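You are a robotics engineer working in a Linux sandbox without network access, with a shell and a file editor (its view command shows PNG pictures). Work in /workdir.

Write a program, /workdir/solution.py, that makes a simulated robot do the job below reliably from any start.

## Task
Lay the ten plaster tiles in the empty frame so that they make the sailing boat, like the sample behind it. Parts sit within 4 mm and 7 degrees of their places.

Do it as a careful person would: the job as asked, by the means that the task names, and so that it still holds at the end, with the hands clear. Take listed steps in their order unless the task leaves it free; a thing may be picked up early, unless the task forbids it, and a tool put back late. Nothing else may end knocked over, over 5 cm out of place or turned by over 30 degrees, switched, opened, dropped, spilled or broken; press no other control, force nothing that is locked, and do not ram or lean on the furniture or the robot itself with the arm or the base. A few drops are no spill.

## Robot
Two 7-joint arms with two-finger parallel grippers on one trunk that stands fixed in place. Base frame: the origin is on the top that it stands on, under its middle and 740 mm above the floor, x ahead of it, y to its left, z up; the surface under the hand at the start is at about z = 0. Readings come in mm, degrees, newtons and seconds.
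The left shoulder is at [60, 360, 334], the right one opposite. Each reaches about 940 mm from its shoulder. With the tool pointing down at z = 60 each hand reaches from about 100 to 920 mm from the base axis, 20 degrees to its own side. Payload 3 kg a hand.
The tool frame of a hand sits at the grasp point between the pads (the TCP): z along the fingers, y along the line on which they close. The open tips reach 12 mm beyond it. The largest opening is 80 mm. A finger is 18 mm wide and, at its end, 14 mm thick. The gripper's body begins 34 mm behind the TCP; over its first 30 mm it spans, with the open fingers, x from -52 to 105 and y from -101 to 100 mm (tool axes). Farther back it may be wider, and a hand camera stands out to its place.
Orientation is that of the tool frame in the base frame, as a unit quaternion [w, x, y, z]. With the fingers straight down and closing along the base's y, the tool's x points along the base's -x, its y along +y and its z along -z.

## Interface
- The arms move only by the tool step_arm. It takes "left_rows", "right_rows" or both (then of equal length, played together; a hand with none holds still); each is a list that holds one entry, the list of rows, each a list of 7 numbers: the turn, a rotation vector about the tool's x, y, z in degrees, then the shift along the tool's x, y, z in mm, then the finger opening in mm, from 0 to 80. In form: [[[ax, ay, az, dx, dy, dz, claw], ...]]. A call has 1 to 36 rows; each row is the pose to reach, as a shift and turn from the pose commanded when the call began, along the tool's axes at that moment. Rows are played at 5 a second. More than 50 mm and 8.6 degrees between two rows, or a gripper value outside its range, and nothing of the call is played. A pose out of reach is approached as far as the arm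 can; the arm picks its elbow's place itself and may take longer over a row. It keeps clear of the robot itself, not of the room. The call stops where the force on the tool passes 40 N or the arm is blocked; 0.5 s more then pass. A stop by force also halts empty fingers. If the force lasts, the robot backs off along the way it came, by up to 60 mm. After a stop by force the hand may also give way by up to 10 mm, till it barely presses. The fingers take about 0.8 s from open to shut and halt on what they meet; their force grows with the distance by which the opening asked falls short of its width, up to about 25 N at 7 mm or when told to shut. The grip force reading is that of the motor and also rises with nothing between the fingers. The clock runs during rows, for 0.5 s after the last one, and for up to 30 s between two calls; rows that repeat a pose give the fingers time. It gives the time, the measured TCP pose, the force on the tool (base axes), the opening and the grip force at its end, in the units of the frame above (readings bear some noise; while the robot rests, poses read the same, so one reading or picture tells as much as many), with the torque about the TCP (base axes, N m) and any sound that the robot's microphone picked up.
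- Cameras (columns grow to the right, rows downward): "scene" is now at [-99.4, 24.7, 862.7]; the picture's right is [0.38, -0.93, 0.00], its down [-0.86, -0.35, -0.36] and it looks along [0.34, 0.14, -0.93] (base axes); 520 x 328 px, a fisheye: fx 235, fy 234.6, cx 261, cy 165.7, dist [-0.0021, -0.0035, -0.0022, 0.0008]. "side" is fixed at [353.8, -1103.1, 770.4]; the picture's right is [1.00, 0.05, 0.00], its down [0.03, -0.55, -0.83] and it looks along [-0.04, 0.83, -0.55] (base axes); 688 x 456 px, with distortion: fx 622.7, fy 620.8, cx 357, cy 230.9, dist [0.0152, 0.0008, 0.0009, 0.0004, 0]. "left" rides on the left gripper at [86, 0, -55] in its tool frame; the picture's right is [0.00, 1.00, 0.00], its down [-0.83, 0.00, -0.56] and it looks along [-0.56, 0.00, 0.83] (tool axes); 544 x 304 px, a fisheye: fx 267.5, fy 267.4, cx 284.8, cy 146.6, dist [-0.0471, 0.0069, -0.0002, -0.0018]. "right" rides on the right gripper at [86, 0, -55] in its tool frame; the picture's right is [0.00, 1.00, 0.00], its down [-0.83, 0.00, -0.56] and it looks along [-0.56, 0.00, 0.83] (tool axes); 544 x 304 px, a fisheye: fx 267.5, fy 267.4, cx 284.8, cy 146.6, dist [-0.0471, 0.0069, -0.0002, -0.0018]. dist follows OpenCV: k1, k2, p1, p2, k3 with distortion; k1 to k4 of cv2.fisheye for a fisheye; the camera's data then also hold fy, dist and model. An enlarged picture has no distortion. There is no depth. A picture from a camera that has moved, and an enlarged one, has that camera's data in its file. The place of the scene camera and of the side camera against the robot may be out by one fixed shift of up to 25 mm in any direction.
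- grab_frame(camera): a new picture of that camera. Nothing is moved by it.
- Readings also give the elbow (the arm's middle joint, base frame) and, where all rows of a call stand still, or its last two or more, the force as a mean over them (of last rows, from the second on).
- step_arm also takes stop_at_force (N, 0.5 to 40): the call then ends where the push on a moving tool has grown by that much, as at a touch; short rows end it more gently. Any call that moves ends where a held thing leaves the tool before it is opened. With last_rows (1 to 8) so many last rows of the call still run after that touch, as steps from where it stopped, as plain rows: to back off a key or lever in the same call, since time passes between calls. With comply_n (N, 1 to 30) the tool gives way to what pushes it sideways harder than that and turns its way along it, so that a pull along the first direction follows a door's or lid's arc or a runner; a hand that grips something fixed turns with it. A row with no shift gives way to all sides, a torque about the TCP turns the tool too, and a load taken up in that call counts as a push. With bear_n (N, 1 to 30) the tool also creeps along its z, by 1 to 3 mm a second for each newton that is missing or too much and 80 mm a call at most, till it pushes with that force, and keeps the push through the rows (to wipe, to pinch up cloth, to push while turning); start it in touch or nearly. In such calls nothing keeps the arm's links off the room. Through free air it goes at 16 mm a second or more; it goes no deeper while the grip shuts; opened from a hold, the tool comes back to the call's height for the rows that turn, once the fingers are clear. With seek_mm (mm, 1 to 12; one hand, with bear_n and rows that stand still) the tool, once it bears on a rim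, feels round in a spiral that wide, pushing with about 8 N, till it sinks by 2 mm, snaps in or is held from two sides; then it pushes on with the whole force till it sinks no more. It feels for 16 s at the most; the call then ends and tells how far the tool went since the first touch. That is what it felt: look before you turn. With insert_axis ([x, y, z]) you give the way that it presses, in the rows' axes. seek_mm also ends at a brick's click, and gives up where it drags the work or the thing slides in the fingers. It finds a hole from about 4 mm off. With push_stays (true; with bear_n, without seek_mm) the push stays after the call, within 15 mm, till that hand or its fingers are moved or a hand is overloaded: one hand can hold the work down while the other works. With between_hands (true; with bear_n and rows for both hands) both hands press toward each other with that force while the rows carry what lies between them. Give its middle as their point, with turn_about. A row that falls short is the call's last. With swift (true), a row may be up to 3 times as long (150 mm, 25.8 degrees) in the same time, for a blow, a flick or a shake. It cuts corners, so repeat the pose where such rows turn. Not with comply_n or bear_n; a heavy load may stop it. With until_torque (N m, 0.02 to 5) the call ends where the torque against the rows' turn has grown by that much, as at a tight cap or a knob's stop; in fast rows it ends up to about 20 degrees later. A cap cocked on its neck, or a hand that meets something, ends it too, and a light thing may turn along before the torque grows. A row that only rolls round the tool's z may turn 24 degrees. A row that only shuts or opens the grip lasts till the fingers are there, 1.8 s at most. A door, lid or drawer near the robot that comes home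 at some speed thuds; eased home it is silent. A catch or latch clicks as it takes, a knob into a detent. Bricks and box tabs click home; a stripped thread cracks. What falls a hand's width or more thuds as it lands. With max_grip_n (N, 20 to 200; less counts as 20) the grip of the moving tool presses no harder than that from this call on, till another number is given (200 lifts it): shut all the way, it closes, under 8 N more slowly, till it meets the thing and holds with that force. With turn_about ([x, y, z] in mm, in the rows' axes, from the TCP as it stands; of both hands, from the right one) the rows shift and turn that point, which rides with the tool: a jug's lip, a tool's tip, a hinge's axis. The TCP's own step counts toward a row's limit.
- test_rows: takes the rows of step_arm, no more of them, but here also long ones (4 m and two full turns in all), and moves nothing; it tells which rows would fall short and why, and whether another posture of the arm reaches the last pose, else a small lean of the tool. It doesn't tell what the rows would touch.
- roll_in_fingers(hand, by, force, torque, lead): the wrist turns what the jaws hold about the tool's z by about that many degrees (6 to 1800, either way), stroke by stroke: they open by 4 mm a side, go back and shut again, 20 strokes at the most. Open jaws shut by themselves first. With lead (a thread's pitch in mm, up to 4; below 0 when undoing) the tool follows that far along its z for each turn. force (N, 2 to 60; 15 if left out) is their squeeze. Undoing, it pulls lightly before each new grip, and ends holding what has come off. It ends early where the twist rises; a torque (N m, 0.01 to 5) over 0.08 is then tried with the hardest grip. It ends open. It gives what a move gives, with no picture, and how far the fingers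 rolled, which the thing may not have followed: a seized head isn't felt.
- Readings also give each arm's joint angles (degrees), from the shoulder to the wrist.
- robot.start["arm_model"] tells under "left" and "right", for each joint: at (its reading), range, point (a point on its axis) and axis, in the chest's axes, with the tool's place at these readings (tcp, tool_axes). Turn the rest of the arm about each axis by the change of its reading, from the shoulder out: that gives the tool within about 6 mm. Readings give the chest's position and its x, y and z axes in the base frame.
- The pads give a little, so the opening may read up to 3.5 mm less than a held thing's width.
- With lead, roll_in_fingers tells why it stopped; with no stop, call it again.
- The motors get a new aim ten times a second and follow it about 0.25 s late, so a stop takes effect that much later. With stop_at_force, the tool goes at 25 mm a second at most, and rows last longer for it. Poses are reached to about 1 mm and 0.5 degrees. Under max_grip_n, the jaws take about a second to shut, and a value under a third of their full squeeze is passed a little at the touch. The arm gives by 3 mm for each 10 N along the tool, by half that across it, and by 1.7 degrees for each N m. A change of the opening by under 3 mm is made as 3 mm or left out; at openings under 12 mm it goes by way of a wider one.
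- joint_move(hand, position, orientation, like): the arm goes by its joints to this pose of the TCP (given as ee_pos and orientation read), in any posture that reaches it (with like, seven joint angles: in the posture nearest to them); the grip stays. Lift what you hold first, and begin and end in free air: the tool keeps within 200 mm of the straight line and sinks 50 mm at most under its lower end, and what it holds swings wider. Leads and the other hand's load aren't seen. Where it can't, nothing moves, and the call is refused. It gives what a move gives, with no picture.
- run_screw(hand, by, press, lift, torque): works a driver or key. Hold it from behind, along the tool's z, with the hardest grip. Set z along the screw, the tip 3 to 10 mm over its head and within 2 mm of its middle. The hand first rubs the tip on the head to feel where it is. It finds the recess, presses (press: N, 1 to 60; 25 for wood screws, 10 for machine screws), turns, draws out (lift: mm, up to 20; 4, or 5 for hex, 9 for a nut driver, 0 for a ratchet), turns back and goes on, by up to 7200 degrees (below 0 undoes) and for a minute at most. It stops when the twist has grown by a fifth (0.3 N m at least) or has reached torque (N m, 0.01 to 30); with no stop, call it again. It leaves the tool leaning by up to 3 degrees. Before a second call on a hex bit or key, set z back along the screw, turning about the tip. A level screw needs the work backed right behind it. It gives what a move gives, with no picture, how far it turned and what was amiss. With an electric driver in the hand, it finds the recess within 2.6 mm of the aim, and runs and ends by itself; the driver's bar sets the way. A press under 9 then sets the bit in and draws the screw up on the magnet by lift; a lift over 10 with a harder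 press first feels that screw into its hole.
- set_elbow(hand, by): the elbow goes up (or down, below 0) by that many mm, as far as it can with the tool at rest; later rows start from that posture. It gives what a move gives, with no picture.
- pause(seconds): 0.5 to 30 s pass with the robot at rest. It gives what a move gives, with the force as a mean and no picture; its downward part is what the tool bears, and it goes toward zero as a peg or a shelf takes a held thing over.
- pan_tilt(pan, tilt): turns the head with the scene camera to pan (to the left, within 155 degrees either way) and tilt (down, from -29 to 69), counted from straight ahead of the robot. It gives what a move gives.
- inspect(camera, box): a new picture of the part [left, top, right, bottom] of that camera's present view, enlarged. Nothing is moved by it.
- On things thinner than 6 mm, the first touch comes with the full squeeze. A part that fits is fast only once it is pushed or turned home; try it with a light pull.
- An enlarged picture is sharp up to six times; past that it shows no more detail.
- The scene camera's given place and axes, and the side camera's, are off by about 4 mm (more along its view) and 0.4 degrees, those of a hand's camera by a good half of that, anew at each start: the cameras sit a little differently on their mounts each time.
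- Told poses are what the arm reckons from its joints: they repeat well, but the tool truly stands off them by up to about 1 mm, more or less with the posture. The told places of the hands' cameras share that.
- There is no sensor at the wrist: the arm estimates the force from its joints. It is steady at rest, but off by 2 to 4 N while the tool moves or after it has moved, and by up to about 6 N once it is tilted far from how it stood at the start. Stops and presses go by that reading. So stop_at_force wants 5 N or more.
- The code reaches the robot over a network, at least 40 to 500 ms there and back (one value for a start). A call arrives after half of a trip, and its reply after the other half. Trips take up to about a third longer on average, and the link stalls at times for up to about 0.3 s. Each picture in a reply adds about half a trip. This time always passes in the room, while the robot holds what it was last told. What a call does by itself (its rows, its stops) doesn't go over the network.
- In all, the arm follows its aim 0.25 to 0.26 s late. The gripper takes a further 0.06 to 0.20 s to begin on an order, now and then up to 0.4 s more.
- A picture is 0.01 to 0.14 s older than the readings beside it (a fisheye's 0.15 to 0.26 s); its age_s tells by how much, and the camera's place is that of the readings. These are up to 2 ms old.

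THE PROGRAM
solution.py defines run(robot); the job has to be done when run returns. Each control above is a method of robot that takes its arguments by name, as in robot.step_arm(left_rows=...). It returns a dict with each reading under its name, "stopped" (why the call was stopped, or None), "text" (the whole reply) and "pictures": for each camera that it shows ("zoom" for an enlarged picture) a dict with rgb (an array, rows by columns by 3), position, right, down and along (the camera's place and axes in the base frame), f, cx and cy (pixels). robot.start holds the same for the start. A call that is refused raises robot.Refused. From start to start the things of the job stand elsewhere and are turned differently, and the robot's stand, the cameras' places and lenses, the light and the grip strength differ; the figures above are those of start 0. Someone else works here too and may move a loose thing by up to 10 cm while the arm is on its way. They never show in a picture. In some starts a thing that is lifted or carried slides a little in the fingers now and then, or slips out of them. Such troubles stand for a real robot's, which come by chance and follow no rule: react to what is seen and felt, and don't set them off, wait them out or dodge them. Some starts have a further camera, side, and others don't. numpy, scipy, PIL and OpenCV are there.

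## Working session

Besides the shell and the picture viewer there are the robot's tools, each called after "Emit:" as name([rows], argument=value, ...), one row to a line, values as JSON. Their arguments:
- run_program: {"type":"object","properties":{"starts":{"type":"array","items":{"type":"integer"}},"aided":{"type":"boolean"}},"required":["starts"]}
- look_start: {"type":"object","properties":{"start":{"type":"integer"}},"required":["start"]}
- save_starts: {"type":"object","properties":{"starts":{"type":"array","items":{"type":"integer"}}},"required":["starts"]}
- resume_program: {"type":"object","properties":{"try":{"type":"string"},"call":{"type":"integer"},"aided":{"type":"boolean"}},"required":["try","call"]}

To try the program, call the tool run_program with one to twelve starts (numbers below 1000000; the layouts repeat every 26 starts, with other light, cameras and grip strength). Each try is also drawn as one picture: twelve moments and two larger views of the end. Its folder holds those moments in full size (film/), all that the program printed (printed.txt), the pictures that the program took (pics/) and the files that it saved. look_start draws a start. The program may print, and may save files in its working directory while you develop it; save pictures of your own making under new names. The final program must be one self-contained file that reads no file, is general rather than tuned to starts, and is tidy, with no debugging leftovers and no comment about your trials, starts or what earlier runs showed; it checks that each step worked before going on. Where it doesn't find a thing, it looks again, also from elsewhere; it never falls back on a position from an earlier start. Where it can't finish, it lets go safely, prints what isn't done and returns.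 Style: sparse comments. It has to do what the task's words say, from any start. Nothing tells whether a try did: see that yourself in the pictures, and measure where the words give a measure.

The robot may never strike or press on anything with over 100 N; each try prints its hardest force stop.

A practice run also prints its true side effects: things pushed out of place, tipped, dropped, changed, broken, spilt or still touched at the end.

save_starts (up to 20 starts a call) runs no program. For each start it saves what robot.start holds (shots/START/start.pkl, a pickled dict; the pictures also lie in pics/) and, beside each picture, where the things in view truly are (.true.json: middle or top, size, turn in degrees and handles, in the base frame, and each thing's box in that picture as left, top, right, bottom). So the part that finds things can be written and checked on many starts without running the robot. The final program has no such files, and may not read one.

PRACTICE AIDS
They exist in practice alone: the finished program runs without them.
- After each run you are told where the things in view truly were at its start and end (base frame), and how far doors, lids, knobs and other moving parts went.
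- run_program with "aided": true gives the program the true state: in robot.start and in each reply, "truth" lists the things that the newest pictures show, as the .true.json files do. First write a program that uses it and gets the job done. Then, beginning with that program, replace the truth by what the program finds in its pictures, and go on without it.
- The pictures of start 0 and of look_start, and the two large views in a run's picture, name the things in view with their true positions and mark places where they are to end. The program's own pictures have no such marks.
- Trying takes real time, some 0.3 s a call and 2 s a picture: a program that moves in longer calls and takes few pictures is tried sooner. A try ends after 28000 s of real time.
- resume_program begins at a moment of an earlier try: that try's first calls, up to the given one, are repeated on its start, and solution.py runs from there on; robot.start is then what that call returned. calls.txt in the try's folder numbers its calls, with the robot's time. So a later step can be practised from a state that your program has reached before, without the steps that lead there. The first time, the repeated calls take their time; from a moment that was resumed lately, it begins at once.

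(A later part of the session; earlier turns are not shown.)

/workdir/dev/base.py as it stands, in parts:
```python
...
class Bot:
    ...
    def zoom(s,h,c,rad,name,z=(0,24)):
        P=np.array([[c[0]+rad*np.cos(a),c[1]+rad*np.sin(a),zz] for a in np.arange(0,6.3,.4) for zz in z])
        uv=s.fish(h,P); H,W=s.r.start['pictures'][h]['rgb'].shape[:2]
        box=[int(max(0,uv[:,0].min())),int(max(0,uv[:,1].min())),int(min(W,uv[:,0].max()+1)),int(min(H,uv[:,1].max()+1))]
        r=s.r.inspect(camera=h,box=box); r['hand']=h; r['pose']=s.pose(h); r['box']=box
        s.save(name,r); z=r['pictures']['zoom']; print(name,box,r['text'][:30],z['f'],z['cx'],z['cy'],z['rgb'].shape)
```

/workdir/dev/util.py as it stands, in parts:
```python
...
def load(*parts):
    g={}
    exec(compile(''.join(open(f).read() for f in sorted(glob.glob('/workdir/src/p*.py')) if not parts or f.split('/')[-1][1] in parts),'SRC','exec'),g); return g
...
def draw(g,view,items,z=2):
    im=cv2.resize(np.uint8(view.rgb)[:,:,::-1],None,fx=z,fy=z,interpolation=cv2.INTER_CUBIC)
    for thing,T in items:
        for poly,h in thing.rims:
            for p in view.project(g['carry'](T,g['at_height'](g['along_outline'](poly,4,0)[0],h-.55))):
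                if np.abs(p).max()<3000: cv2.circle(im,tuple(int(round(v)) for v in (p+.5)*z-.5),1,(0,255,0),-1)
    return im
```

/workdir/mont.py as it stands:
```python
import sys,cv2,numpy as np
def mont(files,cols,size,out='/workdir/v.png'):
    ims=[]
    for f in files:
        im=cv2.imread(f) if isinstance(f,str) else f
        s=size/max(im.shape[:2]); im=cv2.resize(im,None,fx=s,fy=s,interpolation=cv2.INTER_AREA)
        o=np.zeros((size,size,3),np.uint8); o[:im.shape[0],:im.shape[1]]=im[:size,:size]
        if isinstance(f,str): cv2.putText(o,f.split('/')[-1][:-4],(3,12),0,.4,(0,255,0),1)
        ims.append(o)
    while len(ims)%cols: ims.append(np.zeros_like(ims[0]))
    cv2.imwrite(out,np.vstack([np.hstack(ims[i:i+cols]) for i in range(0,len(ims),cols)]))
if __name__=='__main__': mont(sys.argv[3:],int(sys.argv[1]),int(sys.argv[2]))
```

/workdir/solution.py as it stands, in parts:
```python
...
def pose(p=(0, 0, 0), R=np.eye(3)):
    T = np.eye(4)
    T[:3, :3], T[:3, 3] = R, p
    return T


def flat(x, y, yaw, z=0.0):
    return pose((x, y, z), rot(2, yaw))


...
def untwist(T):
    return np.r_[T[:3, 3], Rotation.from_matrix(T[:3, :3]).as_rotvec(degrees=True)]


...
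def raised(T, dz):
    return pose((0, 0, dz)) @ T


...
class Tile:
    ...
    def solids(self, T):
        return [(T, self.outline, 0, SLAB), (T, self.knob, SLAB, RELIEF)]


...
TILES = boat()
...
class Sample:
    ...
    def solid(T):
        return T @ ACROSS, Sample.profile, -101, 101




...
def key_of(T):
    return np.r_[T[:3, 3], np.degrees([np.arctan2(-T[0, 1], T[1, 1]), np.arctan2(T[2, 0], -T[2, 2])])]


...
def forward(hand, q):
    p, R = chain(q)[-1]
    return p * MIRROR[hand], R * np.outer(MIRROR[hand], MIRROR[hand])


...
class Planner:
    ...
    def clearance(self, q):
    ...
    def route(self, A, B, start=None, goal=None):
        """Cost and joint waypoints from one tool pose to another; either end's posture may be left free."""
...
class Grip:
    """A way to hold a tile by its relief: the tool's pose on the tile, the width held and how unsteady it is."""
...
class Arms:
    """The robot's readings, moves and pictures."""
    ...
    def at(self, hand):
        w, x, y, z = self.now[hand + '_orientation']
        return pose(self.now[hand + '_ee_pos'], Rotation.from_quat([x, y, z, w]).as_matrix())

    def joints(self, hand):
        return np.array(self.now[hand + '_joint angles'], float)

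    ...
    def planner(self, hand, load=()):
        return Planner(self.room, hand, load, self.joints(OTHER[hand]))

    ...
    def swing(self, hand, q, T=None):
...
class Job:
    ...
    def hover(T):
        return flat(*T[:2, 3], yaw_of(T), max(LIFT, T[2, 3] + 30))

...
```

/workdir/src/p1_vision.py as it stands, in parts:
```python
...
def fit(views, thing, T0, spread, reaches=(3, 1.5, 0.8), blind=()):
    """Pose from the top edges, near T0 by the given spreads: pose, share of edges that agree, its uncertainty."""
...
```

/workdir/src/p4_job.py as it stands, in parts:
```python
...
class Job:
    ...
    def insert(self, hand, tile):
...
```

```bash
cd /workdir; cat runs/013_start13/log.txt | cut -c1-200 | head -90
```

```text
[25 p9 36s] calibrated left [ 0.2  -0.44 -0.78 -0.06 -0.15 -0.1  -0.79 -0.01  0.04] 0.92 3
[38 p12 58s] calibrated right [ 2.8   0.53  1.82 -0.07  0.06 -0.02  3.26  1.25  0.06] 3.17 3
[38 p12 58s] survey []
[38 p12 58s] plan small-cloud sky tile left 180 0.0 [ 39.18  57.9   45.97  87.65 -47.65  55.49 -72.  ] True [277.23 170.26]
[44 p13 74s] look small-cloud sky tile 0.8 [-3.51  1.61  0.15 -0.    0.01 -0.25]
[47 p13 79s] grip 15.0 16.21 [ 0.06 -0.48  0.1  -0.02  0.23 -0.24] [0.8, -0.2, 1.6]
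[50 p13 83s] REFUSED joint_move it found no way there; nothing moved
[50 p13 83s] Traceback (most recent call last):
  File "solution.py", line 797, in swing
    self.now = self.robot.joint_move(hand=hand, position=T[:3, 3].tolist(), orientation=[w, x, y, z], like=q.tolist())
               ~~~~~~~~~~~~~~~~~~~~~^^^^^^^^^^^^^^^^^^^^^^^^^^^^^^^^^^^^^^^^^^^^^^^^^^^^^^^^^^^^^^^^^^^^^^^^^^^^^^^^^^
  File "solution.py", line 1222, in call
    try: r = getattr(s._r, name)(**k)
             ~~~~~~~~~~~~~~~~~~~^^^^^
           ~~~~~~~~~~~~^^
Refused: it found no way there; nothing moved

During handling of the above exception, another exception occurred:

Traceback (most recent call last):
  File "solution.py", line 1235, in run
    try: _run(_Spy(robot))
         ~~~~^^^^^^^^^^^^^
  File "solution.py", line 1206, in run
    Job(robot).run()
    ~~~~~~~~~~~~~~^^
  File "solution.py", line 1200, in run
    self.lay(tile)
    ~~~~~~~~^^^^^^
  File "solution.py", line 1190, in lay
    arms.travel(hand, self.hover(target) @ np.linalg.inv(self.held), load=grip.load)
    ~~~~~~~~~~~^^^^^^^^^^^^^^^^^^^^^^^^^^^^^^^^^^^^^^^^^^^^^^^^^^^^^^^^^^^^^^^^^^^^^
  File "solution.py", line 811, in travel
    self.swing(hand, q)
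    ~~~~~~~~~~^^^^^^^^^
  File "solution.py", line 799, in swing
    raise Trouble(f'move refused: {refusal}')
<run_path>.Trouble: move refused: it found no way there; nothing moved
```

```bash
cd /workdir && tail -5 runs/013_start13/calls.txt | cut -c1-300; cat > exp3.py <<'E'


def run(robot):
    np.set_printoptions(suppress=True, linewidth=200, precision=1)
    a = Arms(robot); h = 'left'
    print(a.joints(h), key_of(a.at(h)))
    a.room.solids.append(Sample.solid(flat(572, 158, -118)))
    tile = TILES[5]; grip = Grip(tile, 180); a.opening[h] = 0
    B = Job.hover(flat(276, 108, -80) @ tile.home) @ grip.T
    c, stops = a.planner(h, grip.load).route(a.at(h), B, a.joints(h))
    print(stops, key_of(B), a.planner(h).clearance(stops))
    q0, A = a.joints(h), a.at(h)
    for f in (1, 0.75, 0.5, 0.25):
        for dz in (0, 20, 50):
            q = q0 + f * (stops[1] - q0); T = raised(pose(*forward(h, q)), dz)
            try:
                a.swing(h, q, T); print(f, dz, 'ok', key_of(T), a.joints(h) - q)
                a.swing(h, q0, A); break
            except Trouble as e: print(f, dz, key_of(T), e)
E
cat src/p*.py exp3.py > solution.py
```

```text
45 75.9 s step_arm
46 77.6 s step_arm
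47 79.3 s step_arm
48 81.0 s step_arm
49 83.2 s joint_move
```

Emit:
resume_program(try="013_start13", call=49)

```text
start 13: the program ran to its end; ended at 93 s after 10 calls; force stops 0; side effects: bt sky a is still touched; picture: runs/014_start13/film.png
truly, at the start (base frame, mm): plaque frame middle [276.0, 108.0, 12.0], turned -80.0 degrees; sea tile middle [325.0, 443.0, 12.0], turned 86.0 degrees; sea tile middle [503.0, -58.0, 12.0], turned -81.0 degrees; wave tile middle [489.0, -169.0, 12.0], turned 93.0 degrees; wave tile middle [255.0, 449.0, 12.0], turned -91.0 degrees; hull tile middle [222.0, -171.0, 12.0], turned 78.0 degrees; sail tile middle [330.0, -143.0, 12.0], turned 24.0 degrees; sail tile middle [448.0, 338.0, 12.0], turned 151.0 degrees; sky tile middle [241.0, -315.0, 12.0], turned 8.0 degrees; sky tile middle [413.0, 483.0, 12.0], turned 52.0 degrees; sky tile middle [227.0, 311.0, 12.0], turned -54.0 degrees; sample plaque middle [572.0, 158.0, 93.0], turned -118.0 degrees; art brush middle [703.0, -375.0, 125.0], turned 5.0 degrees; art brush middle [710.0, -385.0, 126.0], turned 8.0 degrees; art brush middle [705.0, -402.0, 126.0], turned -41.0 degrees; art brush middle [695.0, -408.0, 126.0], turned -72.0 degrees
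truly, at the end (base frame, mm): plaque frame middle [276.0, 108.0, 12.0], turned -80.0 degrees; sea tile middle [325.0, 443.0, 12.0], turned 86.0 degrees; sea tile middle [503.0, -58.0, 12.0], turned -81.0 degrees; wave tile middle [489.0, -169.0, 12.0], turned 93.0 degrees; wave tile middle [255.0, 449.0, 12.0], turned -91.0 degrees; hull tile middle [222.0, -171.0, 12.0], turned 78.0 degrees; sail tile middle [330.0, -143.0, 12.0], turned 24.0 degrees; sail tile middle [448.0, 338.0, 12.0], turned 151.0 degrees; sky tile middle [258.0, -98.0, 61.0], turned -32.0 degrees; sky tile middle [413.0, 483.0, 12.0], turned 52.0 degrees; sky tile middle [227.0, 311.0, 12.0], turned -54.0 degrees; sample plaque middle [572.0, 158.0, 93.0], turned -118.0 degrees
[  12.6   31.2   49.1  135.   -47.5   32.3 -111.9] [255.4 -93.2  75.  148.3   0.3]
[[  12.6   31.2   49.1  135.   -47.5   32.3 -111.9]
 [  21.8   26.2   39.6  136.1  -37.2   28.  -100. ]
 [  36.4   21.8   25.2  137.3  -22.9   24.5  -82. ]
 [  52.2   19.8    9.8  137.8   -9.    23.   -64. ]
 [  68.7   19.9   -7.6  137.4    6.5   23.1  -10. ]
 [ 107.2   11.5  -47.8  158.9   33.3   15.8   62. ]
 [ 130.4   14.1  -70.   164.3   51.4   17.    78. ]
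 [ 143.6   21.4  -82.6  168.6   69.2   22.8   94. ]] [277.9 170.7  74.6 100.    0. ] [59.  59.  59.  59.  59.  59.  59.  57.9]
1 0 ok [262.2 -90.3  74.9 167.8   0.2] [-0.2  0.1  0.1 -0.  -0.4 -0.   0.3]
0.75 0 ok [259.6 -90.4  73.6 162.8   0.1] [-0.1  0.2 -0.  -0.1 -0.5  0.   0.5]
0.5 0 ok [257.5 -90.9  73.2 157.9  -0. ] [-0.3  0.   0.2  0.  -0.6 -0.1  0.4]
0.25 0 ok [256.  -91.9  73.7 153.1   0. ] [-0.2  0.1  0.2  0.   0.   0.1  0. ]
```

```bash
cd /workdir && python - <<'E'
s=open('exp3.py').read()
s=s[:s.index("    q0, A = a.joints")].replace("    print(stops, key_of(B), a.planner(h).clearance(stops))\n","")+'''    def go(q, dz=0):
        T = raised(pose(*forward(h, q)), dz)
        try:
            a.swing(h, q, T); print('ok', dz, key_of(T), a.joints(h), a.now['time']); return True
        except Trouble as e:
            v = untwist(np.linalg.inv(a.at(h)) @ T)
            print('NO', dz, key_of(T), q, robot.test_rows(left_rows=[[[*map(float, np.roll(v, 3)), 0]]])['text'][:150])
    q0 = a.joints(h)
    if go(stops[4]):
        for i in (7, 6, 5):
            if go(stops[i]): go(stops[4])
    for q in stops[5:]:
        go(q) or go(q, 30)
    go(stops[4])
    go(q0)
'''
open('exp3.py','w').write(s)
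E
cat src/p*.py exp3.py > solution.py
```

```text
(no output)
```

Emit:
resume_program(try="013_start13", call=49)

```text
start 13: the program ran to its end; ended at 117 s after 14 calls; force stops 0; side effects: bt sky a is still touched; picture: runs/015_start13/film.png
truly, at the start (base frame, mm): plaque frame middle [276.0, 108.0, 12.0], turned -80.0 degrees; sea tile middle [325.0, 443.0, 12.0], turned 86.0 degrees; sea tile middle [503.0, -58.0, 12.0], turned -81.0 degrees; wave tile middle [489.0, -169.0, 12.0], turned 93.0 degrees; wave tile middle [255.0, 449.0, 12.0], turned -91.0 degrees; hull tile middle [222.0, -171.0, 12.0], turned 78.0 degrees; sail tile middle [330.0, -143.0, 12.0], turned 24.0 degrees; sail tile middle [448.0, 338.0, 12.0], turned 151.0 degrees; sky tile middle [241.0, -315.0, 12.0], turned 8.0 degrees; sky tile middle [413.0, 483.0, 12.0], turned 52.0 degrees; sky tile middle [227.0, 311.0, 12.0], turned -54.0 degrees; sample plaque middle [572.0, 158.0, 93.0], turned -118.0 degrees; art brush middle [703.0, -375.0, 125.0], turned 5.0 degrees; art brush middle [710.0, -385.0, 126.0], turned 8.0 degrees; art brush middle [705.0, -402.0, 126.0], turned -41.0 degrees; art brush middle [695.0, -408.0, 126.0], turned -72.0 degrees
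truly, at the end (base frame, mm): plaque frame middle [282.0, 57.0, 12.0], turned -90.0 degrees; sea tile middle [325.0, 443.0, 12.0], turned 86.0 degrees; sea tile middle [503.0, -58.0, 12.0], turned -81.0 degrees; wave tile middle [489.0, -169.0, 12.0], turned 93.0 degrees; wave tile middle [255.0, 449.0, 12.0], turned -91.0 degrees; hull tile middle [222.0, -171.0, 12.0], turned 78.0 degrees; sail tile middle [330.0, -143.0, 12.0], turned 24.0 degrees; sail tile middle [448.0, 338.0, 12.0], turned 151.0 degrees; sky tile middle [259.0, -98.0, 60.0], turned -31.0 degrees; sky tile middle [413.0, 483.0, 12.0], turned 52.0 degrees; sky tile middle [227.0, 311.0, 12.0], turned -54.0 degrees; sample plaque middle [572.0, 158.0, 93.0], turned -118.0 degrees
[  12.6   31.2   49.1  135.   -47.5   32.3 -111.9] [255.4 -93.2  75.  148.3   0.3]
ok 0 [306.6 -71.5  74.6 -65.6   0.1] [ 69.5  20.   -8.3 137.3   7.3  23.2 -10.6] 87.4
ok 0 [277.9 170.7  74.6 100.   -0. ] [143.7  21.  -82.7 168.7  68.9  22.3  94.1] 90.7
ok 0 [306.6 -71.5  74.6 -65.6   0.1] [ 69.9  20.   -8.7 137.4   7.5  23.1 -10.5] 94.1
ok 0 [284.7 120.   74.6  67.2   0. ] [129.4  12.9 -69.6 164.6  49.3  16.2  79.2] 97.0
ok 0 [306.6 -71.5  74.6 -65.6   0.1] [ 70.2  20.   -8.9 137.4   7.3  23.1 -10.4] 100.0
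ok 0 [291.4  69.3  74.6  34.4   0.1] [103.7  10.7 -45.1 159.1  29.8  15.4  64.5] 102.6
ok 0 [306.6 -71.5  74.6 -65.6   0.1] [ 70.6  20.   -9.3 137.4   8.1  23.2 -11.1] 105.2
ok 0 [291.4  69.3  74.6  34.4   0.1] [104.9  10.9 -46.  159.2  31.2  15.3  63.3] 107.8
ok 0 [284.7 120.   74.6  67.2   0. ] [129.5  13.2 -69.6 164.4  50.2  16.6  78.6] 109.4
ok 0 [277.9 170.7  74.6 100.   -0. ] [143.3  21.2 -82.3 168.6  68.7  22.5  94.5] 110.7
ok 0 [306.6 -71.5  74.6 -65.6   0.1] [ 70.4  20.   -9.1 137.3   7.5  23.2 -10.7] 114.1
ok 0 [255.2 -93.3  75.2 148.3   0.3] [  13.    31.    48.7  135.   -47.1   32.  -112.1] 117.3
```

```bash
cd /workdir && cat >> dev/util.py <<'E'
def pic(g,run,n,fix=None):
    f=glob.glob(f'/workdir/runs/{run}*/pics/{n:03d}_*.png')[0] if isinstance(n,int) else n
    d=json.load(open(f[:-4]+'.json')); d['rgb']=cv2.imread(f)[:,:,::-1]
    return g['View'](d) if fix is None else g['View'](d,fix)
E
ls runs/013_start13/pics | grep png | tr '\n' ' '; cat > t12.py <<'E'
import sys; sys.path.insert(0,'dev')
from util import *
g=load('0','1','2'); globals().update(g)
F=flat(275.4,107.5,-80); ims=[]
for f in sorted(glob.glob('runs/013_start13/pics/*zoom.png'))[3:9]:
    v=pic(g,0,f); T,sh,d=fit([v],Frame,F,(5,5,4,.7,.7,3),(6,3,1.5,.8)); print(f[-12:],untwist(np.linalg.inv(F)@T),round(sh,2),d,v.eye); ims.append(draw(g,v,[(Frame,T)],1))
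mont(ims,3,520)
E
python t12.py
```

```text
000_left.png 000_right.png 000_scene.png 000_side.png 001_left.png 002_right.png 010_scene.png 011_zoom.png 012_zoom.png 013_zoom.png 018_zoom.png 025_zoom.png 030_zoom.png 038_zoom.png 041_zoom.png 046_zoom.png 054_zoom.png 018_zoom.png [-0.1  -0.05 -0.34  0.04 -0.21  0.19] 0.86 [0.09 0.1  0.21 0.17 0.17 0.07] [370.7  51.4 224.8]
025_zoom.png [-0.91  0.74 -0.92 -0.25  0.06  0.3 ] 0.91 [0.09 0.14 0.27 0.16 0.18 0.08] [205.5   7.3 224.8]
030_zoom.png [ 0.64  0.76 -0.24  0.07 -0.2   0.19] 1.0 [0.08 0.07 0.18 0.22 0.16 0.06] [309.2 185.6 224.7]
038_zoom.png [ 0.5   3.26  0.71  0.05 -0.17 -0.08] 1.0 [0.13 0.07 0.17 0.21 0.1  0.07] [335.5   3.  184.6]
041_zoom.png [ 3.43 -0.67  1.11 -0.08 -0.12 -0.04] 0.96 [0.1  0.13 0.16 0.11 0.17 0.08] [170.9  47.2 184.9]
046_zoom.png [-3.36 -1.36  1.37 -0.09 -0.02 -0.08] 0.79 [0.09 0.11 0.22 0.19 0.14 0.07] [335.7 211.8 184.1]
```

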